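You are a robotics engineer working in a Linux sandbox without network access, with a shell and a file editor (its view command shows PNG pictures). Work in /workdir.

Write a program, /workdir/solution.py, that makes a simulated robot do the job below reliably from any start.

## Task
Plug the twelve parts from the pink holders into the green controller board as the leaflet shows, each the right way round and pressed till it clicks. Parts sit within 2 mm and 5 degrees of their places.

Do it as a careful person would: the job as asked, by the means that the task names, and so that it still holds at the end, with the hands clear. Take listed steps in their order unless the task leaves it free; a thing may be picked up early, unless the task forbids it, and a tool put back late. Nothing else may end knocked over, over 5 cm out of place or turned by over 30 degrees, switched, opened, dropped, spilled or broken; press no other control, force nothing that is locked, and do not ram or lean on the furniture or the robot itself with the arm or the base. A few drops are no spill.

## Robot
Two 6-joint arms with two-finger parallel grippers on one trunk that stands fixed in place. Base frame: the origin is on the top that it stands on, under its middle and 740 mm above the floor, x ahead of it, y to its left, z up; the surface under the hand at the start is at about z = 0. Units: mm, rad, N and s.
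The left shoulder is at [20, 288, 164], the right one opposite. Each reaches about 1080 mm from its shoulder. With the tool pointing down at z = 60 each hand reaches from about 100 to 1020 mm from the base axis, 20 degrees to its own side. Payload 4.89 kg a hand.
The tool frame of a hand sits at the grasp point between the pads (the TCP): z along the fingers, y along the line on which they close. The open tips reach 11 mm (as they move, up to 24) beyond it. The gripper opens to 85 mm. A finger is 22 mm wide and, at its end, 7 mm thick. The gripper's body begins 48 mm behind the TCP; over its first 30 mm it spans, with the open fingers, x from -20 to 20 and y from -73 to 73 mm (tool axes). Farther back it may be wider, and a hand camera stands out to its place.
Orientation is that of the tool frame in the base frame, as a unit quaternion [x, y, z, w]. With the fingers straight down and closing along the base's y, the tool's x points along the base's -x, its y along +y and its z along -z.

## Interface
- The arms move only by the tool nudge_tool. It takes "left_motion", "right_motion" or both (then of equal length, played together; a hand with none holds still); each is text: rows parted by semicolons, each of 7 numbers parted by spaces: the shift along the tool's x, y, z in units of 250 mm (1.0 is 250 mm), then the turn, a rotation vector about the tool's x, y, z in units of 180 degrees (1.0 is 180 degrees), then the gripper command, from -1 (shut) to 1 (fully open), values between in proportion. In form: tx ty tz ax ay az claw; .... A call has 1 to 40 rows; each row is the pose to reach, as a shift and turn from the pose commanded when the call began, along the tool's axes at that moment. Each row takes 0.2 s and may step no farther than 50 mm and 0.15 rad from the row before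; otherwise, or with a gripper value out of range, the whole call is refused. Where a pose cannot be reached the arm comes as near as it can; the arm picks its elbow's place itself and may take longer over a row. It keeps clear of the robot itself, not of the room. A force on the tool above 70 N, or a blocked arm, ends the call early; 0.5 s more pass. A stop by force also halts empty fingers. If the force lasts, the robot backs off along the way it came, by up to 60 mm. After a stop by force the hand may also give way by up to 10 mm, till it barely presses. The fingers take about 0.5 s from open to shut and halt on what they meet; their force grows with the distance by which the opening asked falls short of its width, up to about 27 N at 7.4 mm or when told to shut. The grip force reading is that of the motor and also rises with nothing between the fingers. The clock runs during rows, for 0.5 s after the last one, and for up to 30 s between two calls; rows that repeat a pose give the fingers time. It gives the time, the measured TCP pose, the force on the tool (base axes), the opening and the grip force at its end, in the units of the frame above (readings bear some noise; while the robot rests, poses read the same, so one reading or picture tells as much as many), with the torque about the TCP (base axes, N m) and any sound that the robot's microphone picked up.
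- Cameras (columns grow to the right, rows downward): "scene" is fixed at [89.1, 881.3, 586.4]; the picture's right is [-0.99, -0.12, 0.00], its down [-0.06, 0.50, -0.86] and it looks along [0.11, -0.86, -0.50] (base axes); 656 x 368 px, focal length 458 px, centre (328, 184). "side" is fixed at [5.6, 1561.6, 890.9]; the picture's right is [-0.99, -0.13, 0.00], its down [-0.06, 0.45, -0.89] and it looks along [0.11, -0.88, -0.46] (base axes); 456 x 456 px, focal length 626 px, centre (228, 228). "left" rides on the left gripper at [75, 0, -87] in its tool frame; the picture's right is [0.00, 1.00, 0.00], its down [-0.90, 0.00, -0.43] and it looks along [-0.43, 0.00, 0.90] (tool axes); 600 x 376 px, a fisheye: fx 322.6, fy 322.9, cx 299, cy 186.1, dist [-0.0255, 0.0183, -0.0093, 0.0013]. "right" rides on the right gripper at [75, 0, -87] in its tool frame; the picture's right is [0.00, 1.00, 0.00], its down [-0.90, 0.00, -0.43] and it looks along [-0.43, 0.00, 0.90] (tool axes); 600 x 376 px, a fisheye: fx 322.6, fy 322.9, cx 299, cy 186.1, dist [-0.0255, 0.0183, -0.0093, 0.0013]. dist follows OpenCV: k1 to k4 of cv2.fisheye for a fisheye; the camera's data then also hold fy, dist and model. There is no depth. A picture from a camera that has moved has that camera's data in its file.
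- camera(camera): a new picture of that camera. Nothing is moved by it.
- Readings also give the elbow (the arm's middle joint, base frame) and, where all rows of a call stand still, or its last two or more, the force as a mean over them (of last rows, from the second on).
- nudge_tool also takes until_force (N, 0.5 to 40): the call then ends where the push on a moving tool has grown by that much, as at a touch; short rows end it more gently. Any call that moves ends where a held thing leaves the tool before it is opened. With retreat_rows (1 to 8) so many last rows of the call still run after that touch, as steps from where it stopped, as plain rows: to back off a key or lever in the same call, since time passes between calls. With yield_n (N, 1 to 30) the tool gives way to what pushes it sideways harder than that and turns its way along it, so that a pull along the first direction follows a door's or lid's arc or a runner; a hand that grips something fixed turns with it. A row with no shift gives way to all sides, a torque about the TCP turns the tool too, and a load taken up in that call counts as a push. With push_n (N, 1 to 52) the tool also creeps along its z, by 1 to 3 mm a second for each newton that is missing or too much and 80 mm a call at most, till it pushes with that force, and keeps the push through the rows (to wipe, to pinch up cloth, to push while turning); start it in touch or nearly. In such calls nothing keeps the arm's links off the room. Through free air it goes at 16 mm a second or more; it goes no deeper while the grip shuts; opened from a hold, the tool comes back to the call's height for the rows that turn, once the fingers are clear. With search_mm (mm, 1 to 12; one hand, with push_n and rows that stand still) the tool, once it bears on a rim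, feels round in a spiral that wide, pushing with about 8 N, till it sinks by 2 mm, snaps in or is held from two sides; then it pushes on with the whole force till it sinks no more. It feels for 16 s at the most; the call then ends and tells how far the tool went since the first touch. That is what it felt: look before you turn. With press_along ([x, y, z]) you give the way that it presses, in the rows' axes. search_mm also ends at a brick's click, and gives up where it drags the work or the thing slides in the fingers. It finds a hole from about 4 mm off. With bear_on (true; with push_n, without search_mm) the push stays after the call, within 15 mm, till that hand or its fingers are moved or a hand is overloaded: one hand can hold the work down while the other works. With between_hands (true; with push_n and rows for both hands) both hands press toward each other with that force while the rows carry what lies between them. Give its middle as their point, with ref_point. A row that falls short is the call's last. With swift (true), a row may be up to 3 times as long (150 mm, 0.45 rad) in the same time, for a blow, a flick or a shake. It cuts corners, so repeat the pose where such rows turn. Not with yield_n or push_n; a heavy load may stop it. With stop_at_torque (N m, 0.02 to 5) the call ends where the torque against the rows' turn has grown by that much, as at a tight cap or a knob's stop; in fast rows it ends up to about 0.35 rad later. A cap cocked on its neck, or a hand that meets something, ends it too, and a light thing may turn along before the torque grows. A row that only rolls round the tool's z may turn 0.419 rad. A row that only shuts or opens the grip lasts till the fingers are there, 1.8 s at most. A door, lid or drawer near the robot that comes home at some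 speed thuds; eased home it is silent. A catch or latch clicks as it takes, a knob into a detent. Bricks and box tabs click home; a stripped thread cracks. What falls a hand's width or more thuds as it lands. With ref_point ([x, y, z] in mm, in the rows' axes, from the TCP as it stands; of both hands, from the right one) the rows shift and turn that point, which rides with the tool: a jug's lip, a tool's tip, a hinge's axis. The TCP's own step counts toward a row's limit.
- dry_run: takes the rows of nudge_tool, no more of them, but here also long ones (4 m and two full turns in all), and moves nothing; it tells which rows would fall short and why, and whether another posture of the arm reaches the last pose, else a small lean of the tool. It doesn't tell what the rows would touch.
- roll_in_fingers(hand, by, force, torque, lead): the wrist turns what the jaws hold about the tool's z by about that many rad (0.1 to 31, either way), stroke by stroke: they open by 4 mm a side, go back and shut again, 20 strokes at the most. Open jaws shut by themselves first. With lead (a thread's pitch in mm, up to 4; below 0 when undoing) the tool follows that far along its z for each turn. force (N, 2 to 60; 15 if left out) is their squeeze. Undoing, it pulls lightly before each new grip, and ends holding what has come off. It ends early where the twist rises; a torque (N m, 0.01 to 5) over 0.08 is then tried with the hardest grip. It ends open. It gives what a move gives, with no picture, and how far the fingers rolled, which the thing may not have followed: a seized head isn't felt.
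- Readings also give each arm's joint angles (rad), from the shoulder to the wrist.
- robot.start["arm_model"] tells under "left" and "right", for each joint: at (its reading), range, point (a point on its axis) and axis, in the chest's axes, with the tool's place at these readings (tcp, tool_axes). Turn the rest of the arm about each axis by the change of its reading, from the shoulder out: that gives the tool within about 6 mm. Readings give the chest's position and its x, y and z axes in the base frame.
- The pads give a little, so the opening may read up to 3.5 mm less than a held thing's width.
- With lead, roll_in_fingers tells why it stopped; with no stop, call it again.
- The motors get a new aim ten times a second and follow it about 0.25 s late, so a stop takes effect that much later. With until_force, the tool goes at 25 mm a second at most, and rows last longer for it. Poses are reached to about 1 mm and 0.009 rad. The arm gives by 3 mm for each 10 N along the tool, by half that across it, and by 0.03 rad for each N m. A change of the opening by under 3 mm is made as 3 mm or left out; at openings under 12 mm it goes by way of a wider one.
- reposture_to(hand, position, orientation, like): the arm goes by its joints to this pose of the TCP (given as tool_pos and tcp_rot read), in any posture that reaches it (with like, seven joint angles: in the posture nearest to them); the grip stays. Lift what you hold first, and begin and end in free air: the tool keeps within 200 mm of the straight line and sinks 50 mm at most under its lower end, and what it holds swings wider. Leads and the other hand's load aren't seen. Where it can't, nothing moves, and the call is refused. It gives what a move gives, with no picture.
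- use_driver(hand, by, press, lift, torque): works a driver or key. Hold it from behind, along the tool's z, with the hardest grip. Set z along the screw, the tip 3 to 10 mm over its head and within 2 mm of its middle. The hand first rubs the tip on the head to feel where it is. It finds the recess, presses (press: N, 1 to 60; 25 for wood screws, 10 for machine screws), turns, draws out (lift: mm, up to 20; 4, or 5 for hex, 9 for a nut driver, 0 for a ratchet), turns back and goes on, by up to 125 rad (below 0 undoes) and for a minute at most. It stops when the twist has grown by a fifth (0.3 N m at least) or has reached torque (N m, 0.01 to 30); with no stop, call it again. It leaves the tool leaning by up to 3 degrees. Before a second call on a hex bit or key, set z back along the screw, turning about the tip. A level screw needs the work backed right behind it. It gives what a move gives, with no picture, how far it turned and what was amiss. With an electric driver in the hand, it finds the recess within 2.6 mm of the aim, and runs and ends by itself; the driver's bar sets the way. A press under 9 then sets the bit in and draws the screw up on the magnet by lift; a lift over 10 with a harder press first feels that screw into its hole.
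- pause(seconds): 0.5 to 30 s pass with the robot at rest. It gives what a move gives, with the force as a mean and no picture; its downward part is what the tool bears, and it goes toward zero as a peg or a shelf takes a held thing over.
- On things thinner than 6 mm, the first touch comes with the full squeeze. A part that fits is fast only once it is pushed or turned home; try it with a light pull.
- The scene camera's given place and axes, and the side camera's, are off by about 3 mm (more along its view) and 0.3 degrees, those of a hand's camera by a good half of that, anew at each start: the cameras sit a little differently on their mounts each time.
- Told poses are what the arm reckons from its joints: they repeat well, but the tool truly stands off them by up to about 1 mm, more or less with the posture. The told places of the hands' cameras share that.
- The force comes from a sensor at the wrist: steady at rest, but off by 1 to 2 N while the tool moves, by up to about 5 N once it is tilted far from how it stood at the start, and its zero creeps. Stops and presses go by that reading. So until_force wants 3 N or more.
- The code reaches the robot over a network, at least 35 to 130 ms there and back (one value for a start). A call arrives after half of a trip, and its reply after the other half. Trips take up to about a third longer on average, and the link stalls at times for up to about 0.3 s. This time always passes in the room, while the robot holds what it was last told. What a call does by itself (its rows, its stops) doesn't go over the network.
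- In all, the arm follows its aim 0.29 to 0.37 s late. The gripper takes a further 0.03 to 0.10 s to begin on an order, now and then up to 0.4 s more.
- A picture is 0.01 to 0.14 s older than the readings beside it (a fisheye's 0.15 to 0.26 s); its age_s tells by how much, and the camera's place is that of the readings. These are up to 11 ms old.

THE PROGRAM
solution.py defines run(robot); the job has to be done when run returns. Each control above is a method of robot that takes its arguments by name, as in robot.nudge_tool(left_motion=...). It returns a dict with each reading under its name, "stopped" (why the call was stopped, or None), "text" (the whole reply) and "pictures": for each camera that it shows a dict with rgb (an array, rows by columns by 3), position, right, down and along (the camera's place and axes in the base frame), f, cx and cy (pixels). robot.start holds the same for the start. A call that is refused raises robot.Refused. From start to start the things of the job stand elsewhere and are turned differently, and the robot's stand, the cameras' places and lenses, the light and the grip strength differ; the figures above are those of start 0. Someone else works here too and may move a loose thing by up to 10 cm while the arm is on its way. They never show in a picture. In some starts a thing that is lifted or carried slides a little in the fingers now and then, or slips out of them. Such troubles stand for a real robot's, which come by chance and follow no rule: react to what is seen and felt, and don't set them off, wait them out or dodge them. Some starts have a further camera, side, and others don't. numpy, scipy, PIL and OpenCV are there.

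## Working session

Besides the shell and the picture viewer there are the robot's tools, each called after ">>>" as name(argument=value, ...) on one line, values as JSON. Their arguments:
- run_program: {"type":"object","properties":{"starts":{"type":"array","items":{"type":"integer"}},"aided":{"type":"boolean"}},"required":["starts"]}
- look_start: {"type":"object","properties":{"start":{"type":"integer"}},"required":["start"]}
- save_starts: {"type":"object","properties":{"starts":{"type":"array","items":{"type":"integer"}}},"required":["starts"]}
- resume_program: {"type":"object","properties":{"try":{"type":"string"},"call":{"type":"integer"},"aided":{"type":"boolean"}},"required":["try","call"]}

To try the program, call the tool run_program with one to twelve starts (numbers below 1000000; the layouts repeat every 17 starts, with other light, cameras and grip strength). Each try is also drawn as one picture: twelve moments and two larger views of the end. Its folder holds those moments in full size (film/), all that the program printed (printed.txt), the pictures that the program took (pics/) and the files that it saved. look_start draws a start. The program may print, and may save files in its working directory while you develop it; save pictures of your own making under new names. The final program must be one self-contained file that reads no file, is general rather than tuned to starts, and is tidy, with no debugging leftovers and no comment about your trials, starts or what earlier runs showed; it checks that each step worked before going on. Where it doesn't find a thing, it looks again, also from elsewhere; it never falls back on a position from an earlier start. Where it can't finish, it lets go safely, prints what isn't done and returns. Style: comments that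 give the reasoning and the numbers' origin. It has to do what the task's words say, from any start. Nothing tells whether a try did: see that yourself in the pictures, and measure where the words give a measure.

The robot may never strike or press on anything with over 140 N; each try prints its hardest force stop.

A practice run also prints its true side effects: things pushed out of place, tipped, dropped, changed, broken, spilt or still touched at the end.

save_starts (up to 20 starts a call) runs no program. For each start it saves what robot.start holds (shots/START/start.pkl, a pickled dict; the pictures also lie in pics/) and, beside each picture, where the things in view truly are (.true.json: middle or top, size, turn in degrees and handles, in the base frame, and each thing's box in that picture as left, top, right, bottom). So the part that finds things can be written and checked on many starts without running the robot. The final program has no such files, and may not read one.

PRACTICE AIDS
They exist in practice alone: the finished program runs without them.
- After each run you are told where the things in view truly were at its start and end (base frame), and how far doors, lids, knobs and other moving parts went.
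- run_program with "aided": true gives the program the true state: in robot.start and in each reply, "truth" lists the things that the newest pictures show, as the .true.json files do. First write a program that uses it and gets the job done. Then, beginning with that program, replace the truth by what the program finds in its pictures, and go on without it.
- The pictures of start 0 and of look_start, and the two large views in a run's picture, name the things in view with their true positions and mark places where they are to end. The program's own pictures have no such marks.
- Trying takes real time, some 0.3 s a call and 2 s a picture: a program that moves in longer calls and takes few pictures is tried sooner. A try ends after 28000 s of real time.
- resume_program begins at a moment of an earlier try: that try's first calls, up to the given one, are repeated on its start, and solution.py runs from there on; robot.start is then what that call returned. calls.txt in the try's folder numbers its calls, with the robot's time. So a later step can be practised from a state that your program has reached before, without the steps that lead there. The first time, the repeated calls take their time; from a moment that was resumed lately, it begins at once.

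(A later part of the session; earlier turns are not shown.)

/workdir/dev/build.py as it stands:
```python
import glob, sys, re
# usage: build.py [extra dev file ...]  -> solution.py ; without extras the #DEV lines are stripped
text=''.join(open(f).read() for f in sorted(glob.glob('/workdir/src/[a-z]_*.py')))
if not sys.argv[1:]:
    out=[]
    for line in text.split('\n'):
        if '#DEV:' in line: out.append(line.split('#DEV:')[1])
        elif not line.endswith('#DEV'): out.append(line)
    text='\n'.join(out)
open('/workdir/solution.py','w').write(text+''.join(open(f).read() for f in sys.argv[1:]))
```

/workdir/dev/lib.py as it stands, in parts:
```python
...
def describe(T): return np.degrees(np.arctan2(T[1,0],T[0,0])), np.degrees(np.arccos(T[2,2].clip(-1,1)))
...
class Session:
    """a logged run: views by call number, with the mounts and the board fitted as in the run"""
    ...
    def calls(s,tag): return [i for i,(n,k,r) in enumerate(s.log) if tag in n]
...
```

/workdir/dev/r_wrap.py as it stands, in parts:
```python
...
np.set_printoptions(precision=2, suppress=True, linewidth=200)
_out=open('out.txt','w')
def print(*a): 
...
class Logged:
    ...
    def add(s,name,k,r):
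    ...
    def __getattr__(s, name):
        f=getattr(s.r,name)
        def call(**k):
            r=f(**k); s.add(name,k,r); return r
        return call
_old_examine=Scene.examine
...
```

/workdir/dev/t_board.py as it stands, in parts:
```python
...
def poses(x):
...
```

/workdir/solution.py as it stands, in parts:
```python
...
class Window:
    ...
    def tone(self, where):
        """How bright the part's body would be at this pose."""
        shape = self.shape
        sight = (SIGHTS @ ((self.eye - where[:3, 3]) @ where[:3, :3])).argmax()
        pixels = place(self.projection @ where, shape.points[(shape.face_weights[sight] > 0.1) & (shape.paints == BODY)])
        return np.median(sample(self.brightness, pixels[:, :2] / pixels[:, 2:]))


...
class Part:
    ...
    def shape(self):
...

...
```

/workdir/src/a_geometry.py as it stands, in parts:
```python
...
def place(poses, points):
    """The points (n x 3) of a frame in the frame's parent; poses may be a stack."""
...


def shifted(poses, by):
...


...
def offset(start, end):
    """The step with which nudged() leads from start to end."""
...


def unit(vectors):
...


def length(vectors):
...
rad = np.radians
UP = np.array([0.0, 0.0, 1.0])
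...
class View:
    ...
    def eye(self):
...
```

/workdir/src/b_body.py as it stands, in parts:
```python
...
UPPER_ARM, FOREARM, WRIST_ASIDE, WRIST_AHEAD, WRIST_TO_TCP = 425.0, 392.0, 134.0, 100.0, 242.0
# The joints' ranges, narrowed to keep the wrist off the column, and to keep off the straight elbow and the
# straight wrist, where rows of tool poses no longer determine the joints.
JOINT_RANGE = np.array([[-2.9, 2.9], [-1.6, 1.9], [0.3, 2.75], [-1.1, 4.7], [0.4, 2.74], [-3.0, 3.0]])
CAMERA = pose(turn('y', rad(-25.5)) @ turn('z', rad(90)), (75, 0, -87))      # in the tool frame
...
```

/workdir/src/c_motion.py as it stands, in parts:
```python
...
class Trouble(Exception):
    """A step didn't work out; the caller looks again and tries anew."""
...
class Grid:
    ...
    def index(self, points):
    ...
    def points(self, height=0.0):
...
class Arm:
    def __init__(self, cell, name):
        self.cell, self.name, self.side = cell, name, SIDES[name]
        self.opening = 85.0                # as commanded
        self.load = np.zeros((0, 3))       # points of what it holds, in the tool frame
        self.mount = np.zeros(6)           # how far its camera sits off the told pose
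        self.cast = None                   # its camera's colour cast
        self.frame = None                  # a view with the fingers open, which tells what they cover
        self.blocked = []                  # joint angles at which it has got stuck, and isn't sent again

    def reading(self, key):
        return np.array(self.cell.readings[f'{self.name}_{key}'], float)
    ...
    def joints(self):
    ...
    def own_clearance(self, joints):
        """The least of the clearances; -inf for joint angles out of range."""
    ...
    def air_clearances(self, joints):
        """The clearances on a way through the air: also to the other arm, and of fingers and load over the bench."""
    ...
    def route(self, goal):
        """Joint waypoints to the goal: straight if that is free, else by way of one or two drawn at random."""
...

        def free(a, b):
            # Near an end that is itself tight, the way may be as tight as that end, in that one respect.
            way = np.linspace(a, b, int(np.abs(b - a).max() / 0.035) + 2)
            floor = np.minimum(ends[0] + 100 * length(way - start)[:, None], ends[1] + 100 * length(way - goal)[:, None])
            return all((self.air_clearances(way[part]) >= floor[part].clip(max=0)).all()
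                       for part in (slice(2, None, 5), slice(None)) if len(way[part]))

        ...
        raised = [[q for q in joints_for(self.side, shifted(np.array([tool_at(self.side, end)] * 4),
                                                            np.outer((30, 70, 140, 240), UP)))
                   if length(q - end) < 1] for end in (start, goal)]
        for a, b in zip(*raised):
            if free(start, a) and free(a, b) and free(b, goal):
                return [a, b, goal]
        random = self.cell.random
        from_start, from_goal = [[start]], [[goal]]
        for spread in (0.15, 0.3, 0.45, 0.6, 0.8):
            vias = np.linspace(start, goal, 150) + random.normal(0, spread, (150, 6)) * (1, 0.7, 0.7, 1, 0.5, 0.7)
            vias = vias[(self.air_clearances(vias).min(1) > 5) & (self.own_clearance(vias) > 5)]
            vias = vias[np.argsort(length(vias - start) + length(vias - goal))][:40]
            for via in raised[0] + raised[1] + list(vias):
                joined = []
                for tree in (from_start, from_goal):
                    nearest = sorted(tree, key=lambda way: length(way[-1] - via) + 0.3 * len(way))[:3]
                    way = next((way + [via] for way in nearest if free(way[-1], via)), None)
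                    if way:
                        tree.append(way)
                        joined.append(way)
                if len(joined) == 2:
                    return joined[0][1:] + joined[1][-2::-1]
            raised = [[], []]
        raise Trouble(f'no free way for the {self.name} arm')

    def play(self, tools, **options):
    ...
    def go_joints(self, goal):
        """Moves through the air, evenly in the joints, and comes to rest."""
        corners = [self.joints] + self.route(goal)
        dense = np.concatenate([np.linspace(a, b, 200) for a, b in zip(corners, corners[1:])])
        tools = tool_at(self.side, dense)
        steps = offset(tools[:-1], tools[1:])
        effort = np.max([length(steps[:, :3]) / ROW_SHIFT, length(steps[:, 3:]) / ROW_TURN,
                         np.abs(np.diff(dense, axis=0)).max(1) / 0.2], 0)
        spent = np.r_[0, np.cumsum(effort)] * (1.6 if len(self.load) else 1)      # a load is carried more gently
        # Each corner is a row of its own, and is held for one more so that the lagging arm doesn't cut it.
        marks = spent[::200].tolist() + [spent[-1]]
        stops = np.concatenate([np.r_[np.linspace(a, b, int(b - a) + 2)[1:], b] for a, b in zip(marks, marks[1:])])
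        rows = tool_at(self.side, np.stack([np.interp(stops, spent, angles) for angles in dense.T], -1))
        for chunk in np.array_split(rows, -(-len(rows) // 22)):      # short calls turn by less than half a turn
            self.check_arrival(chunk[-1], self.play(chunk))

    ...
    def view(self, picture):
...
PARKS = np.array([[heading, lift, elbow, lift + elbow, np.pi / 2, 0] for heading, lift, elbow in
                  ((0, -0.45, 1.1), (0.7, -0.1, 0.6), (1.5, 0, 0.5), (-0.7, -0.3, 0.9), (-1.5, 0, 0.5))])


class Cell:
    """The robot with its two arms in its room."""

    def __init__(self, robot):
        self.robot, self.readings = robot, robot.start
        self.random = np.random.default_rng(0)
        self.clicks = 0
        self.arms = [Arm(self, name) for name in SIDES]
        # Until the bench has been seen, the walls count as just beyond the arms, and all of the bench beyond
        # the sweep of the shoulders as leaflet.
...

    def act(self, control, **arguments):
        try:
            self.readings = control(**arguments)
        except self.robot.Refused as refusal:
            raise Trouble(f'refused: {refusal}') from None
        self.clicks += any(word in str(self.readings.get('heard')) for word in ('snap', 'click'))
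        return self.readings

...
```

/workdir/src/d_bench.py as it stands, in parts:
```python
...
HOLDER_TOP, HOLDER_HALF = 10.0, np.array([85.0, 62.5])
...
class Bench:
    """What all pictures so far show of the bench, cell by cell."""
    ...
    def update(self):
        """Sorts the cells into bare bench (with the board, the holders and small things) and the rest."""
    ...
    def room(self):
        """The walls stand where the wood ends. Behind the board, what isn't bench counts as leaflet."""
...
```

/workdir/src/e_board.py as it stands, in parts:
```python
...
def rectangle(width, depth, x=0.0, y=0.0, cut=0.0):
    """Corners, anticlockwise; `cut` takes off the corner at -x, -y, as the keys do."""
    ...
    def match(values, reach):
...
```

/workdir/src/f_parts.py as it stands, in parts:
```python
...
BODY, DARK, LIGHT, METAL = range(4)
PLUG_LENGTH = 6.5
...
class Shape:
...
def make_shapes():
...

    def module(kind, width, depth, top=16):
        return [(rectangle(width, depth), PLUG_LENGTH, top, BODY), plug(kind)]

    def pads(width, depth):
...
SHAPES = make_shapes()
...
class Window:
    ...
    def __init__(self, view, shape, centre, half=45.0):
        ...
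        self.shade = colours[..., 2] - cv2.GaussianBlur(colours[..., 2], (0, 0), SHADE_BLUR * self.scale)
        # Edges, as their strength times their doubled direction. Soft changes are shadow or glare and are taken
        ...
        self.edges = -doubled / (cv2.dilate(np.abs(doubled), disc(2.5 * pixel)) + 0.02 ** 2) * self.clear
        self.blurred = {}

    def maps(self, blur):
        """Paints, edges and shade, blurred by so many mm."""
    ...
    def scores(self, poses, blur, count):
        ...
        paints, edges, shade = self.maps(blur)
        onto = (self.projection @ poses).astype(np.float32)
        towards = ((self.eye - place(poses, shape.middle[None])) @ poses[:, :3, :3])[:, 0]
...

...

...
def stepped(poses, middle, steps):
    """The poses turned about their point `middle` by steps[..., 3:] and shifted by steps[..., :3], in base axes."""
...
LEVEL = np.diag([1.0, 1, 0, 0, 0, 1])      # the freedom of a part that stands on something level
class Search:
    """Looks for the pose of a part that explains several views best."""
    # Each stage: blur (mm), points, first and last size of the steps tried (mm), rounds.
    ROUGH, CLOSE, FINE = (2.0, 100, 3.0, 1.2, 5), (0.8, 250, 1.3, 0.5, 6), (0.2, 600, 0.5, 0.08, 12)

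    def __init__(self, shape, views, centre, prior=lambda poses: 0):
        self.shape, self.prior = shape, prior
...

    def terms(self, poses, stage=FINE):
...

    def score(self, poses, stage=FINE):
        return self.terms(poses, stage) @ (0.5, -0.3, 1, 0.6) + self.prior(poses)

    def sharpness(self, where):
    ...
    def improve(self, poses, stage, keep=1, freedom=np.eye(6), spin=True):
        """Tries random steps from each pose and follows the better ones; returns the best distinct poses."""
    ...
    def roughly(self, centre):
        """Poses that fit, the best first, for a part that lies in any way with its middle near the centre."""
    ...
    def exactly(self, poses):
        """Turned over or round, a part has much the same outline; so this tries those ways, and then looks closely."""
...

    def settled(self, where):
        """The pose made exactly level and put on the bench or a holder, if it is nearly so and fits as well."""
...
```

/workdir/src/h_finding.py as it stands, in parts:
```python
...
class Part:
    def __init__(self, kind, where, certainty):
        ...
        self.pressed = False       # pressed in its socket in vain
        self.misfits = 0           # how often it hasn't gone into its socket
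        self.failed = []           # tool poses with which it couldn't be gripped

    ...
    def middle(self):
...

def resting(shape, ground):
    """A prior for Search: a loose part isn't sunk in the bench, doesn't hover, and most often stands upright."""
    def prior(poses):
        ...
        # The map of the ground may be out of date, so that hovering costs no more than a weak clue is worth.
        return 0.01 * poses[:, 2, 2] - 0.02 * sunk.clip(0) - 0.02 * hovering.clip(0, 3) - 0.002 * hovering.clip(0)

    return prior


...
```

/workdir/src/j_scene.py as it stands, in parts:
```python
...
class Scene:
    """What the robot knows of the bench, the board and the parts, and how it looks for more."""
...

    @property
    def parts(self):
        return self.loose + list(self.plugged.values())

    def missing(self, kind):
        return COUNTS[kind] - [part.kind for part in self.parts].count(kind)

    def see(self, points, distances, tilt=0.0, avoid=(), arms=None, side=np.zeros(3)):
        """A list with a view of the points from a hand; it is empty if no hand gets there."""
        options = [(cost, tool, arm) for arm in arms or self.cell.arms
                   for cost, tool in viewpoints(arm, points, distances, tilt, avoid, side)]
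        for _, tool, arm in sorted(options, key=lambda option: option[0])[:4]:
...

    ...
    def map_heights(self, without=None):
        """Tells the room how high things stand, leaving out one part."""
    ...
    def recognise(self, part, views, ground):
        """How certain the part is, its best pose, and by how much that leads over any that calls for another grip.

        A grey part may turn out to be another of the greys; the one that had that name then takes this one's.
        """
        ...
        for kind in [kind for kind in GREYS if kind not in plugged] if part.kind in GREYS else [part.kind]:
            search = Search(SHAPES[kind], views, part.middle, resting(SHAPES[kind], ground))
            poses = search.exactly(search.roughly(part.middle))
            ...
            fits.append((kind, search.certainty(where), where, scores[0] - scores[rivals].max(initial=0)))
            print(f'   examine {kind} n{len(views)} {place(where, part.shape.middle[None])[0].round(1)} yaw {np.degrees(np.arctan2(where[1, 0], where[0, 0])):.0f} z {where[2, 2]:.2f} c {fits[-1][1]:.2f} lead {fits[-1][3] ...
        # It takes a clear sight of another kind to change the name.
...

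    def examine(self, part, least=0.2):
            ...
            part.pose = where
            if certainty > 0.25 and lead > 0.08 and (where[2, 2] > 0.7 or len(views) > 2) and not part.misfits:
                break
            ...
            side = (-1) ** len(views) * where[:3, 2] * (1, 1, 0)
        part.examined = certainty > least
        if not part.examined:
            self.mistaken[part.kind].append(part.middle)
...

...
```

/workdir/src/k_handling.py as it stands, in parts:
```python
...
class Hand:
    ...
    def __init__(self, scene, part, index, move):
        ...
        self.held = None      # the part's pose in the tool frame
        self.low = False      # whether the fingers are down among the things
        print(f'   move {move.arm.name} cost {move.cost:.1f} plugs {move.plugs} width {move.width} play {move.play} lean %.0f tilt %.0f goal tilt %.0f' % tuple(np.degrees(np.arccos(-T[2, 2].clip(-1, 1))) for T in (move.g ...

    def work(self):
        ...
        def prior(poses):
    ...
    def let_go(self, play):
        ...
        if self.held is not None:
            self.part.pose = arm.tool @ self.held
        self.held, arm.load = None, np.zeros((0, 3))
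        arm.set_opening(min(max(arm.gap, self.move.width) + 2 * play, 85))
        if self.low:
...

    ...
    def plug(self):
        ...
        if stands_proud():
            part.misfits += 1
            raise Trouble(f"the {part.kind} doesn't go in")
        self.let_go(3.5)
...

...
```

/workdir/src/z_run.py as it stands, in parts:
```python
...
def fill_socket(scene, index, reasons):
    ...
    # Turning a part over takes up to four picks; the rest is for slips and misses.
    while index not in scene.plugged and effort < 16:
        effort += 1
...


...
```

```bash
cd /workdir && cp -r src /tmp/src_021 && python - <<'EOF'
def sub(f,a,b,n=1):
    s=open(f).read(); assert s.count(a)==1,(f,a,s.count(a))
    open(f,'w').write(s.replace(a,b))
F='src/f_parts.py'
sub(F,"""    def module(kind, width, depth, top=16):
        return [(rectangle(width, depth), PLUG_LENGTH, top, BODY), plug(kind)]
""","""    def module(kind, width, depth, top=16):
        return [(rectangle(width, depth), PLUG_LENGTH, top, BODY), plug(kind, BODY if kind == 'display' else DARK)]
""")
sub(F,"""        self.blurred = {}
""","""        self.blurred = {}
        self.slip = np.zeros(3)      # by how much things seem shifted in this view
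""")
sub(F,"onto = (self.projection @ poses).astype(np.float32)","onto = (self.projection @ shifted(poses, self.slip)).astype(np.float32)")
sub(F,"""        pixels = place(self.projection @ where, shape.points[(shape.face_weights[sight] > 0.1) & (shape.paints == BODY)])
""","""        showing = shape.points[(shape.face_weights[sight] > 0.1) & (shape.paints == BODY)]
        pixels = place(self.projection @ shifted(where, self.slip), showing)
""")
sub(F,"""        return self.terms(poses, stage) @ (0.5, -0.3, 1, 0.6) + self.prior(poses)
""","""        return self.terms(poses, stage) @ self.WEIGHTS + self.prior(poses)
""")
sub(F,"""(0.2, 600, 0.5, 0.08, 12)
""","""(0.2, 600, 0.5, 0.08, 12)
    WEIGHTS = (0.5, -0.3, 1, 0.6)      # of colour, halo, outline and print
""")
s=open(F).read(); a=s.index("    def settled(self, where):")
open(F,'w').write(s[:a]+'''    def reconciled(self, where, freedom=np.eye(6)):
        """The score, the certainty and the pose when each view may be shifted a little on its own.

        The arm's errors differ from view to view, by up to 2.5 mm, which is more than the finest clues are large.
        """
        grid, toll = np.mgrid[-4:5, -4:5].reshape(2, -1).T, 0.01
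        for rounds in (((0.75, 0.5, 300), (0.15, 0.2, 600)), ((0.15, 0.2, 600),)):
            for window in self.windows:
                window.slip = window.slip * (len(rounds) == 1)
                for step, blur, count in rounds:
                    shifts = step * grid @ window.axes[:2]
                    scores = window.scores(shifted(np.tile(where, (len(shifts), 1, 1)), shifts), blur, count) @ self.WEIGHTS
                    window.slip = window.slip + shifts[(scores - toll * length(window.slip + shifts) ** 2).argmax()]
            # What the views' shifts have in common is the part's.
            across = np.concatenate([window.axes[:2] for window in self.windows]) @ freedom[:3, :3]
            slips = np.concatenate([window.axes[:2] @ window.slip for window in self.windows])
            common = np.linalg.solve(across.T @ across + 0.02 * np.eye(3), across.T @ slips)
            for window in self.windows:
                window.slip = window.slip - common
            where = self.improve(shifted(where, common)[None], (0.2, 600, 0.35, 0.08, 7), 1, freedom)[0]
        tolls = [toll * length(window.axes[:2] @ window.slip) ** 2 for window in self.windows]
        return self.score(where[None])[0] - np.mean(tolls), self.certainty(where), where

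    def settled(self, fit):
        """The fit with the part exactly level on the bench or a holder, if it is nearly so and fits as well."""
        where = fit[2]
        face = where[2, :3] * (np.abs(where[2, :3]) > np.cos(rad(9)))
        lowest = place(where, self.shape.hull)[:, 2].min()
        ground = min((0, HOLDER_TOP), key=lambda height: abs(height - lowest))
        if face.any() and abs(lowest - ground) < 3.5:
            level = stepped(where, self.shape.middle, np.r_[0, 0, 0, np.cross(where[:3, :3] @ unit(face), UP)])
            level[2, 3] += ground - place(level, self.shape.hull)[:, 2].min()
            level = self.reconciled(level, LEVEL)
            if level[0] > 0.88 * fit[0]:
                return level
        return fit

    def best_fit(self, centre):
        """The certainty, the pose, and by how much that leads over any pose that would call for another grip."""
        fits = sorted(map(self.reconciled, self.exactly(self.roughly(centre))), key=lambda fit: -fit[0])
        _, certainty, where = self.settled(fits[0])
        # The axis always matters, and which way round it is does when it stands.
        axes = [0, 2] if where[2, 2] > 0.7 and self.shape.turns == 1 else [2]
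        rivals = [score for score, _, other in fits if length((other - where)[:3, axes].T).max() > 0.5]
        return certainty, where, fits[0][0] - max(rivals, default=0)
''')
F='src/j_scene.py'
s=open(F).read(); a=s.index("            search = Search(SHAPES[kind], views, part.middle, resting(SHAPES[kind], ground))"); b=s.index("            print(f'   examine {kind}")
s=s[:a]+'''            fits.append((kind, *Search(SHAPES[kind], views, part.middle, priors[kind]).best_fit(part.middle)))
            where = fits[-1][2]  #DEV
'''+s[b:]
s=s.replace(", search.terms(where[None])[0]) if kind == part.kind",") if kind == part.kind")
open(F,'w').write(s)
sub(F,"priors[kind]","resting(SHAPES[kind], ground, part.refuted)")
sub(F,'''"""How certain the part is, its best pose, and by how much that leads over any that calls for another grip.

        A grey part''','''"""The part's best fit, as Search gives it.

        A grey part''')
sub(F,"and not part.misfits:","and part.refuted is None:")
sub(F,"        part.examined = certainty > least\n","        part.examined, part.refuted = certainty > least, None\n")
sub(F,"""        options = [(cost, tool, arm) for arm in arms or self.cell.arms
""","""        if self.cell.is_late:
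            return []
        options = [(cost, tool, arm) for arm in arms or self.cell.arms
""")
F='src/h_finding.py'
sub(F,"        self.misfits = 0           # how often it hasn't gone into its socket\n","        self.refuted = None        # its pose as believed, if by that belief it hasn't gone into its socket\n")
sub(F,"def resting(shape, ground):","def resting(shape, ground, refuted=None):")
sub(F,"""        return 0.01 * poses[:, 2, 2] - 0.02 * sunk.clip(0) - 0.02 * hovering.clip(0, 3) - 0.002 * hovering.clip(0)
""","""        score = 0.01 * poses[:, 2, 2] - 0.02 * sunk.clip(0) - 0.02 * hovering.clip(0, 3) - 0.002 * hovering.clip(0)
        # A plug that hasn't gone in was either ill aimed or the wrong way round; that decides a close call.
        return score if refuted is None else score - 0.1 * (length(offset(refuted, poses)[:, 3:]) < 0.6)
""")
F='src/k_handling.py'
sub(F,"            part.misfits += 1\n","            self.misfit = True\n")
sub(F,"        self.low = False      # whether the fingers are down among the things\n","        self.low = False      # whether the fingers are down among the things\n        self.misfit = False\n")
sub(F,"""            self.part.pose = arm.tool @ self.held
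""","""            self.part.pose = arm.tool @ self.held
            self.part.refuted = self.part.pose if self.misfit else None
""")
F='src/b_body.py'
sub(F,"""# The joints' ranges, narrowed to keep the wrist off the column, and to keep off the straight elbow and the
# straight wrist, where rows of tool poses no longer determine the joints.
JOINT_RANGE = np.array([[-2.9, 2.9],""","""# The joints' ranges, narrowed to keep the hand from going behind the pole and the wrist off the column, and to
# keep off the straight elbow and the straight wrist, where rows of tool poses no longer determine the joints.
JOINT_RANGE = np.array([[-2.2, 1.85],""")
F='src/c_motion.py'
sub(F,"""        self.blocked = []                  # joint angles at which it has got stuck, and isn't sent again
""","""        self.blocked = []                  # joint angles at which it has got stuck, and isn't sent again
        self.trail = []                    # the corners of its last ways through the air
""")
sub(F,"        def free(a, b):\n","        def free(a, b, slack=0):\n")
sub(F,"""            floor = np.minimum(ends[0] + 100 * length(way - start)[:, None], ends[1] + 100 * length(way - goal)[:, None])
            return all((self.air_clearances(way[part]) >= floor[part].clip(max=0)).all()
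""","""            floor = (ends[:, None] + 100 * length(way - np.array([[start], [goal]]))[..., None]).min(0).clip(max=-slack)
            return all((self.air_clearances(way[part]) >= floor[part]).all()
""")
sub(F,"""        for spread in (0.15, 0.3, 0.45, 0.6, 0.8):
            vias = np.linspace(start, goal, 150) + random.normal(0, spread, (150, 6)) * (1, 0.7, 0.7, 1, 0.5, 0.7)
            vias = vias[(self.air_clearances(vias).min(1) > 5) & (self.own_clearance(vias) > 5)]
            vias = vias[np.argsort(length(vias - start) + length(vias - goal))][:40]
            for via in raised[0] + raised[1] + list(vias):
                joined = []
                for tree in (from_start, from_goal):
                    nearest = sorted(tree, key=lambda way: length(way[-1] - via) + 0.3 * len(way))[:3]
                    way = next((way + [via] for way in nearest if free(way[-1], via)), None)
                    if way:
                        tree.append(way)
                        joined.append(way)
                if len(joined) == 2:
                    return joined[0][1:] + joined[1][-2::-1]
            raised = [[], []]
        raise Trouble(f'no free way for the {self.name} arm')
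""","""
        def vias():
            yield from raised[0] + raised[1]
            for scatter in (0.15, 0.3, 0.45, 0.6, 0.8):
                some = np.linspace(start, goal, 150) + random.normal(0, scatter, (150, 6)) * (1, 0.7, 0.7, 1, 0.5, 0.7)
                some = some[(self.air_clearances(some).min(1) > 5) & (self.own_clearance(some) > 5)]
                yield from some[np.argsort(length(some - start) + length(some - goal))][:40]
            # The way that the arm has come is a way out, even if the map has shifted a little since.
            back = [start]
            for corner in self.trail[::-1]:
                if free(back[-1], corner, slack=9):
                    back = back + [corner]
                    from_start[:] = [back]
                    yield corner

        for via in vias():
            joined = []
            for tree in (from_start, from_goal):
                nearest = sorted(tree, key=lambda way: length(way[-1] - via) + 0.3 * len(way))[:3]
                way = next((way + [via] for way in nearest if way[-1] is via or free(way[-1], via)), None)
                if way:
                    tree.append(way)
                    joined.append(way)
            if len(joined) == 2:
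                return joined[0][1:] + joined[1][-2::-1]
        raise Trouble(f'no free way for the {self.name} arm')
""")
sub(F,"""        corners = [self.joints] + self.route(goal)
""","""        corners = [self.joints] + self.route(goal)
        self.trail = self.trail[-10:] + corners[:-1]
""")
sub(F,"""    def act(self, control, **arguments):""","""    @property
    def is_late(self):
        return self.readings['time_s'] > TIME_LIMIT

    def act(self, control, **arguments):""")
sub(F,"""class Cell:
""","""TIME_LIMIT = 4500.0      # s; five times what the job takes without mishaps


class Cell:
""")
sub(F,"""(-1.5, 0, 0.5))])


TIME""","""(-1.5, 0, 0.5))])
TIME""")
F='src/z_run.py'
sub(F,"    while index not in scene.plugged and effort < 16:","    while index not in scene.plugged and effort < 16 and not scene.cell.is_late:")
sub('dev/r_wrap.py',"""        def call(**k):
""","""        def call(**k):
            if time.time()-_T0>2700: raise SystemExit('watchdog')
""")
sub('dev/r_wrap.py',"_out=open(","_T0=time.time()\n_out=open(")
EOF
cat > dev/t_exam.py <<'EOF'
import sys; sys.path.insert(0,'/workdir/dev')
from lib import *
# replays the logged close looks, and compares with the truth: t_exam.py half runs...
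half=int(sys.argv[1]); runs=sys.argv[2:][half::2]; res=[]
for run in runs:
    S=Session(run); looks=S.calls('examine/see/look'); b=Bench()
    for i in [i for i in S.calls('map_bench/see/look') if i<42]: b.add(S.view(i))
    b.board=S.board; b.update(); sc=Scene(S.cell); sc.bench=b; sc.board=S.board; S.cell.room=b.room(); sc.map_heights(); ground=S.cell.room.near
    seq=[]; seen={}
    for l in open(f'/workdir/runs/{run}/out.txt'):
        m=re.match(r'\[(\d+)\]\s+examine (\w+) n(\d) \[(.*?)\] yaw (\S+) z (\S+) c (\S+) lead (\S+)',l)
        if m:
            if not seq or seq[0][1]==m[2]: seq.append((int(m[1]),m[2],int(m[3]),np.array(m[4].split(),float),*map(float,m.groups()[4:])))
            continue
        m=re.match(r'\[(\d+)\]\s+truth (.*)',l)
        if not m or not seq: continue
        last=seq[-1]; kind=last[1]; T=[t for t in eval(m[2]) if length(np.array(t[1][:2])-last[3][:2])<12 and t[0]==kind]
        plain=T and T[0][3]<3 and T[0][1][2]<25 and kind!='display' and len(seq)==1
        if last[0]<len(S.log) and not (plain and last[0]%4):
            V=[S.view(i) for i in [i for i in looks if i<=last[0]][-last[2]:]]
            for e in {0:seq[0],len(seq)-1:last}.values():
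                t0=time.time(); c,where,lead=Search(SHAPES[kind],V[:e[2]],e[3],resting(SHAPES[kind],ground)).best_fit(e[3])
                res.append(dict(run=run,call=e[0],kind=kind,n=e[2],truth=T[0] if T else None,old=(e[3],e[4],np.degrees(np.arccos(np.clip(e[5],-1,1))),e[6],e[7]),new=(place(where,SHAPES[kind].middle[None])[0],*describe(where),c,lead),t=time.time()-t0))
        seq=[]
pickle.dump(res,open(f'/tmp/exam{half}.pkl','wb'))
EOF
cat > dev/t_exam2.py <<'EOF'
import pickle, numpy as np
np.set_printoptions(precision=2, suppress=True, linewidth=200)
R=sum((pickle.load(open(f'/tmp/exam{h}.pkl','rb')) for h in (0,1)),[])
def ok(r,k):
    t=r['truth']; p,yaw,tilt=r[k][:3]; period=180 if r['kind']=='fuse' else 360
    dy=abs((yaw-t[2]+period/2)%period-period/2)
    return abs(tilt-t[3])<15 and (dy<12 or t[3]>40), dy, np.linalg.norm((p-t[1])[:2]), abs(p[2]-t[1][2])
P=[r for r in R if r['truth']]; N=[r for r in R if not r['truth']]
print(len(P),len(N),'time',np.mean([r['t'] for r in R]))
for k in('old','new'):
    o=np.array([ok(r,k) for r in P]); g=o[:,0]>0; up=g&np.array([r['truth'][3]<40 for r in P])
    print(k,'wrong',(~g).sum(),'yaw rms',np.sqrt((o[up,1]**2).mean()).round(2),'xy',np.percentile(o[g,2],[50,90,99]),'z',np.percentile(o[g,3],[50,90,99]),'c',np.percentile([r[k][3] for r in P],[0,2,10,50]),'false c',np.sort([r[k][3] for r in N])[-8:])
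    print('    leads of wrong',np.sort([r[k][4] for r,x in zip(P,g) if not x]),'of right',np.percentile([r[k][4] for r,x in zip(P,g) if x],[5,25,50]))
for r in P:
    if not ok(r,'new')[0] or r['new'][3]<.22 : print(r['run'],r['call'],r['kind'],r['n'],r['truth'][1:],'old',np.array(r['old'][1:]),'new',r['new'][0].round(),np.array(r['new'][1:]))
EOF
export OMP_NUM_THREADS=1 OPENBLAS_NUM_THREADS=1; RR="021_start9 021_start8 021_start10 021_start11 021_start12 021_start4 020_start33 020_start5 019_start2 020_start7 019_start14 020_start3"; time (python dev/t_exam.py 0 $RR & python dev/t_exam.py 1 $RR; wait); python dev/t_exam2.py
```

```text
216 6 time 1.0013762229197734
old wrong 13 yaw rms 0.77 xy [1.02 1.88 2.62] z [0.3  1.18 2.9 ] c [0.17 0.21 0.3  0.4 ] false c [ 0.    0.   -0.    0.03  0.04  0.12]
    leads of wrong [0.   0.01 0.01 0.01 0.01 0.02 0.02 0.02 0.02 0.02 0.02 0.03 0.04] of right [0.06 0.13 0.19]
new wrong 1 yaw rms 0.54 xy [1.01 1.88 2.57] z [0.25 1.12 3.08] c [0.26 0.3  0.35 0.46] false c [0.   0.01 0.01 0.05 0.15 0.22]
    leads of wrong [0.] of right [0.06 0.13 0.2 ]
021_start9 244 display 4 ([480.0, -351.0, 10.0], 53.0, 180) old [52.    0.    0.23  0.01] new [ 479. -352.   10.] [-126.97    0.      0.3     0.  ]
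real	2m13.348s
user	4m3.429s
sys	0m2.183s
```

```bash
cd /workdir; ls; ls src dev; wc -l src/*.py; python dev/build.py && python dev/lint.py
```

```text
dev
pics
runs
shots
solution.py
src
start0
v
dev:
brief.sh
build.py
fake.py
lib.py
lint.py
logm.py
logs.py
mont.py
old_run.py
r_data.py
r_drop.py
r_dry.py
r_log.py
r_survey.py
r_wrap.py
t1.py
t2.py
t3.py
t4.py
t5.py
t6.py
t7.py
t8.py
t_board.py
t_board2.py
t_board3.py
t_col.py
t_col2.py
t_conf.py
t_dim.py
t_disp.py
t_exam.py
t_exam2.py
t_find.py
t_fit.py
t_grips.py
t_hit.py
t_insp.py
t_kin.py
t_kind.py
t_kind2.py
t_q.py
t_route.py
t_see.py
t_slide.py
t_top.py
t_trap.py
truth.py
x_base.py
x_cam.py
x_kin.py
x_wiggle.py

src:
a_geometry.py
b_body.py
c_motion.py
d_bench.py
e_board.py
f_parts.py
g_looking.py
h_finding.py
i_grips.py
j_scene.py
k_handling.py
z_run.py
   146 src/a_geometry.py
   113 src/b_body.py
   319 src/c_motion.py
   124 src/d_bench.py
   169 src/e_board.py
   403 src/f_parts.py
    49 src/g_looking.py
    87 src/h_finding.py
   267 src/i_grips.py
   298 src/j_scene.py
   260 src/k_handling.py
    69 src/z_run.py
  2304 total
long 1868 141
```

```bash
cd /workdir; cat src/a_geometry.py src/b_body.py
```

```text
"""Plugs twelve parts into the controller board in the leaflet's order.

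Lengths are in mm. A pose is a 4 x 4 matrix in the robot's base frame unless its name says otherwise.
"""
import itertools

import cv2
import numpy as np
from scipy import ndimage
from scipy.spatial.transform import Rotation


# ---------------------------------------------------------------- poses and pictures

def pose(rotation=np.eye(3), position=(0, 0, 0)):
    rotation, position = np.asarray(rotation, float), np.asarray(position, float)
    out = np.zeros(np.broadcast_shapes(rotation.shape[:-2], position.shape[:-1]) + (4, 4))
    out[..., :3, :3], out[..., :3, 3], out[..., 3, 3] = rotation, position, 1
    return out


def turn(axis, angle):
    """Rotation matrices about the axis 'x', 'y' or 'z' (rad)."""
    angle = np.asarray(angle, float)
    i, j, k = {'x': (1, 2, 0), 'y': (2, 0, 1), 'z': (0, 1, 2)}[axis]
    out = np.zeros(angle.shape + (3, 3))
    out[..., i, i] = out[..., j, j] = np.cos(angle)
    out[..., j, i], out[..., i, j], out[..., k, k] = np.sin(angle), -np.sin(angle), 1
    return out


def place(poses, points):
    """The points (n x 3) of a frame in the frame's parent; poses may be a stack."""
    return points @ poses[..., :3, :3].swapaxes(-1, -2) + poses[..., None, :3, 3]


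def shifted(poses, by):
    out = np.array(poses)
    out[..., :3, 3] += by
    return out


def nudged(start, step):
    """The pose shifted by step[:3] and turned by step[3:], both in its own axes."""
    return start @ pose(Rotation.from_rotvec(step[3:]).as_matrix(), step[:3])


def offset(start, end):
    """The step with which nudged() leads from start to end."""
    between = inverse(start) @ end
    return np.concatenate([between[..., :3, 3], Rotation.from_matrix(between[..., :3, :3]).as_rotvec()], -1)


def unit(vectors):
    return vectors / (length(vectors)[..., None] + 1e-12)


def length(vectors):
    return np.linalg.norm(vectors, axis=-1)


def wrap(angle, about=0.0):
    return (angle - about + np.pi) % (2 * np.pi) - np.pi + about


def batches(items, size):
    return [items[start:start + size] for start in range(0, len(items), size)]


def box(low, high):
    return np.array(list(itertools.product(*zip(low, high))), float)


inverse = np.linalg.inv
rad = np.radians
UP = np.array([0.0, 0.0, 1.0])
DOWN = np.diag([-1.0, 1.0, -1.0])      # fingers straight down, closing along y


def sample(image, pixels):
    """Bilinear values of a float picture at pixels (... x 2)."""
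    flat = pixels.reshape(-1, 2).astype(np.float32)
    rows = np.zeros((-(-len(flat) // 1024) * 1024 or 1024, 2), np.float32)      # remap wants a 2-D map
    rows[:len(flat)] = flat
    values = cv2.remap(image, rows.reshape(-1, 1024, 2), None, cv2.INTER_LINEAR, borderMode=cv2.BORDER_REPLICATE)
    return values.reshape((-1,) + image.shape[2:])[:len(flat)].reshape(pixels.shape[:-1] + image.shape[2:])


class View:
    """A picture with its camera; `clear` marks the pixels that the robot itself doesn't cover."""

    def __init__(self, picture, mount=None):
        self.smooth = cv2.GaussianBlur(picture['rgb'].astype(np.float32), (0, 0), 0.7)
        axes = np.array([picture['right'], picture['down'], picture['along']], float).T
        self.told = pose(Rotation.from_matrix(axes).as_matrix(), picture['position'])
        self.mount = np.zeros(6) if mount is None else mount      # shared by all views of one camera
        self.focal = np.array([picture['f'], picture.get('fy', picture['f'])])
        self.centre = np.array([picture['cx'], picture['cy']])
        self.dist = picture.get('dist')
        self.clear = np.ones(self.smooth.shape[:2], np.uint8)

    @property
    def pose(self):
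        return nudged(self.told, self.mount)

    @property
    def eye(self):
        return self.pose[:3, 3]

    def lens(self, points):
        """Pixels of points given in the camera's frame."""
        if self.dist is None:
            return self.focal * points[..., :2] / np.maximum(points[..., 2:], 1e-3) + self.centre
        radius = np.hypot(points[..., 0], points[..., 1]) + 1e-9
        angle = np.minimum(np.arctan2(radius, points[..., 2]), 1.5)
        bent = angle * np.polyval(np.r_[self.dist[::-1], 1], angle * angle)
        return self.focal * points[..., :2] * (bent / radius)[..., None] + self.centre

    def project(self, points):
        camera = self.pose
        return self.lens((points - camera[:3, 3]) @ camera[:3, :3])

    def rays(self, pixels):
        """Unit directions of pixels in the base frame."""
        flat = (pixels - self.centre) / self.focal
        if self.dist is None:
            local = unit(np.concatenate([flat, np.ones_like(flat[..., :1])], -1))
        else:
            bent = angle = length(flat)[..., None]
            for _ in range(3):
                angle = bent / np.polyval(np.r_[self.dist[::-1], 1], angle * angle)
            local = np.concatenate([unit(flat) * np.sin(angle), np.cos(angle)], -1)
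        return local @ self.pose[:3, :3].T

    def shows(self, pixels):
        height, width = self.clear.shape
        column, row = np.rint(pixels[..., 0]).astype(int), np.rint(pixels[..., 1]).astype(int)
        inside = (column > 0) & (column < width - 1) & (row > 0) & (row < height - 1)
        return inside & (self.clear[row.clip(0, height - 1), column.clip(0, width - 1)] > 0)

    def cover(self, points, margin=0):
        """Marks the convex hull of the points as hidden."""
        hull = cv2.convexHull(np.rint(self.project(points)).astype(np.int32))
        cv2.fillConvexPoly(self.clear, hull, 0)
        if margin:
            cv2.polylines(self.clear, [hull], True, 0, 2 * margin)


# ---------------------------------------------------------------- the robot's body

SIDES = {'left': 1, 'right': -1}
# From arm_model: where the arms stand, their link lengths, and the offsets of the wrist.
SHOULDER = np.array([60.0, 420.0, 164.0])
UPPER_ARM, FOREARM, WRIST_ASIDE, WRIST_AHEAD, WRIST_TO_TCP = 425.0, 392.0, 134.0, 100.0, 242.0
# The joints' ranges, narrowed to keep the hand from going behind the pole and the wrist off the column, and to
# keep off the straight elbow and the straight wrist, where rows of tool poses no longer determine the joints.
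JOINT_RANGE = np.array([[-2.2, 1.85], [-1.6, 1.9], [0.3, 2.75], [-1.1, 4.7], [0.4, 2.74], [-3.0, 3.0]])
CAMERA = pose(turn('y', rad(-25.5)) @ turn('z', rad(90)), (75, 0, -87))      # in the tool frame


def arm_frames(side, joints):
    """The tool's poses, and the arm's shoulder, elbow, forearm end and sideways direction."""
    q = np.moveaxis(np.asarray(joints, float), -1, 0)
    heading = turn('z', -side * q[0])
    ahead, inward = heading[..., 0], -side * heading[..., 1]

    def link(reach, angle):
        return reach * (ahead * np.sin(angle)[..., None] + UP * np.cos(angle)[..., None])

    pitch = q[1] + q[2] - q[3]
    shoulder = SHOULDER * (1, side, 1) + 0 * ahead
    elbow = shoulder + link(UPPER_ARM, q[1])
    end = elbow + link(FOREARM, q[1] + q[2])
    wrist = end + WRIST_ASIDE * inward + link(WRIST_AHEAD, pitch + np.pi / 2)
    axes = heading @ turn('y', pitch) @ turn('x', side * (q[4] - np.pi / 2)) @ turn('z', side * q[5]) @ DOWN
    return pose(axes, wrist + WRIST_TO_TCP * axes[..., 2]), shoulder, elbow, end, inward


def tool_at(side, joints):
    return arm_frames(side, joints)[0]


def joints_for(side, tools):
    """Joint angles for tool poses in the posture that the arms start in; NaN where out of reach."""
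    wrist = tools[..., :3, 3] - WRIST_TO_TCP * tools[..., :3, 2] - SHOULDER * (1, side, 1)
    radius = np.hypot(wrist[..., 0], wrist[..., 1])
    with np.errstate(invalid='ignore', divide='ignore'):
        heading = np.arctan2(wrist[..., 1], wrist[..., 0]) + side * np.arcsin(WRIST_ASIDE / radius)
        m = turn('z', -heading) @ tools[..., :3, :3] @ DOWN
        pitch = np.arctan2(m[..., 0, 2], m[..., 2, 2])
        x = np.sqrt(radius ** 2 - WRIST_ASIDE ** 2) - WRIST_AHEAD * np.cos(pitch)
        z = wrist[..., 2] + WRIST_AHEAD * np.sin(pitch)
        elbow = np.arccos((x * x + z * z - UPPER_ARM ** 2 - FOREARM ** 2) / (2 * UPPER_ARM * FOREARM))
        lift = np.arctan2(x, z) - np.arctan2(FOREARM * np.sin(elbow), UPPER_ARM + FOREARM * np.cos(elbow))
        return np.stack([wrap(-side * heading), lift, elbow, wrap(lift + elbow - pitch, 1.8),
                         np.pi / 2 - side * np.arcsin(m[..., 1, 2].clip(-1, 1)),
                         side * np.arctan2(m[..., 1, 0], m[..., 1, 1])], -1)


# Balls that cover the hand (tool frame: x, y, z, radius): body, finger links, camera, and the box opposite it.
HAND_BALLS = np.array([[0, 0, -150, 44], [0, 0, -118, 44], [0, 0, -82, 42], [0, 48, -72, 27], [0, -48, -72, 27],
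                       [0, 28, -35, 26], [0, -28, -35, 26], [0, 0, 2, 22],
                       [80, 0, -98, 22], [52, 0, -112, 16], [-38, 0, -99, 30]], float)
# Balls per link and their radius: column, shoulder, upper arm, elbow, forearm, three wrist links.
LINK_BALLS = ((5, 68), (4, 62), (9, 53), (4, 58), (10, 41), (5, 42), (4, 42), (3, 42))
BALL_RADII = np.concatenate([np.full(count, radius) for count, radius in LINK_BALLS] + [HAND_BALLS[:, 3]])
BALL_LINKS = np.concatenate([np.full(count, i) for i, (count, _) in enumerate(LINK_BALLS)] + [[8] * len(HAND_BALLS)])
# Between its own parts the robot keeps more room than their shapes need; dry_run shows by how much.
KEEP_RADII = BALL_RADII + np.r_[24, 28, 18, 18, 16, 22, 22, 30, 10, 38, 24, 12, 10, 10, 6, 6, 10, 20, 20, 24, 34, 60,
                                4, 4, 4, 4, 4, 5, 7, 10, 15, 23, [3] * 12, 0, 3, 4, 7, 7, 16, 16, -10, 0, 2, -3]
# Links that can meet within one arm: wrist and hand against column to upper arm, and hand against forearm.
OWN_PAIRS = np.nonzero((BALL_LINKS[:, None] >= 6) & (BALL_LINKS <= 2) | (BALL_LINKS[:, None] == 8) & (BALL_LINKS == 4))
# The pole between the arms: foot, bracket and the shaft that leans back.
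POLE_BALLS = np.array([[-10, 0, 20, 56], [-10, 0, 60, 52]] + [[x, 0, 100, 36] for x in (-80, -40, 0, 25, 45)]
                      + [[-10 - 0.24 * z, 0, 100 + z, 28] for z in range(0, 900, 30)], float)


def arm_balls(side, joints):
    tool, shoulder, elbow, end, inward = arm_frames(side, joints)
    along = tool[..., :3, 2]
    wrist = tool[..., :3, 3] - WRIST_TO_TCP * along
    links = ((shoulder - 155 * UP, shoulder + 20 * UP), (shoulder + 45 * inward, shoulder + 158 * inward),
             (0.9 * shoulder + 0.1 * elbow + 138 * inward, 0.1 * shoulder + 0.9 * elbow + 138 * inward),
             (elbow + 27 * inward, elbow + 150 * inward), (0.9 * elbow + 0.1 * end + 7 * inward, end + 7 * inward),
             (end - 13 * inward, end + 127 * inward), (1.1 * (end + WRIST_ASIDE * inward) - 0.1 * wrist, wrist),
             (wrist - 20 * along, wrist + 60 * along))
    balls = [np.linspace(a, b, count, axis=-2) for (a, b), (count, _) in zip(links, LINK_BALLS)]
    return np.concatenate(balls + [place(tool, HAND_BALLS[:, :3])], -2)


def tip_reach(gap):
    """How far the fingertips stand beyond the TCP: they swing on links 57 mm long (11 mm open, 24.5 shut)."""
    return np.sqrt(57.1 ** 2 - (gap / 2 - 4.9) ** 2) - 32.4


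def finger_blocks(gap):
    """Corners of convex blocks that cover the fingers and their links, in the tool frame."""
    tip, half = tip_reach(gap), gap / 2
    outlines = ((11, [(half, tip), (half + 7.5, tip), (half + 14, tip - 34), (half, tip - 38)]),
                (14, [(half + 1, tip - 38), (half + 14, tip - 33), (half + 32, tip - 47), (half + 32, tip - 58),
                      (half + 1, tip - 52)]),
                (20, [(half + 1, tip - 42), (half + 32, tip - 52), (70, -70), (70, -95), (5, -80)]))
    return [np.array([(x, sign * y, z) for x in (-width, width) for y, z in outline], float)
            for sign in (-1, 1) for width, outline in outlines] + [box((-38, -38, -100), (38, 38, -88))]


def hand_points(gap):
    """Points on the hand's surface, 4 mm apart on the fingertips and coarser further back."""
    tip, half = tip_reach(gap), gap / 2
    points = [(x, sign * (half + out), tip - back) for sign in (-1, 1) for x in np.linspace(-11, 11, 7)
              for out, back in ((0, 0), (3.7, 0), (7.5, 0))]
    points += [(x, sign * (half + out), tip - back) for sign in (-1, 1) for x in (-11, 0, 11)
               for back in (4, 9, 15, 22, 29, 36) for out in (0, 7.5 + 0.19 * back)]
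    points += [(x, sign * (half + out), tip - back) for sign in (-1, 1) for x in (-17, 0, 17)
               for out, back in ((2, 45), (22, 41), (32, 48), (16, 58), (32, 60))]
    points += [(x, y, z) for x in (-20, 20) for y in np.linspace(-70, 70, 9) for z in (-55, -75, -92)]
    points += [(38 * np.cos(a), 38 * np.sin(a), z) for a in np.arange(12) * np.pi / 6 for z in (-72, -100, -130)]
    points += [(x, y, z) for y in (-15, 0, 15) for x, z in ((62, -92), (87, -80), (98, -103), (-54, -79), (-54, -120))]
    return np.array(points, float)
```

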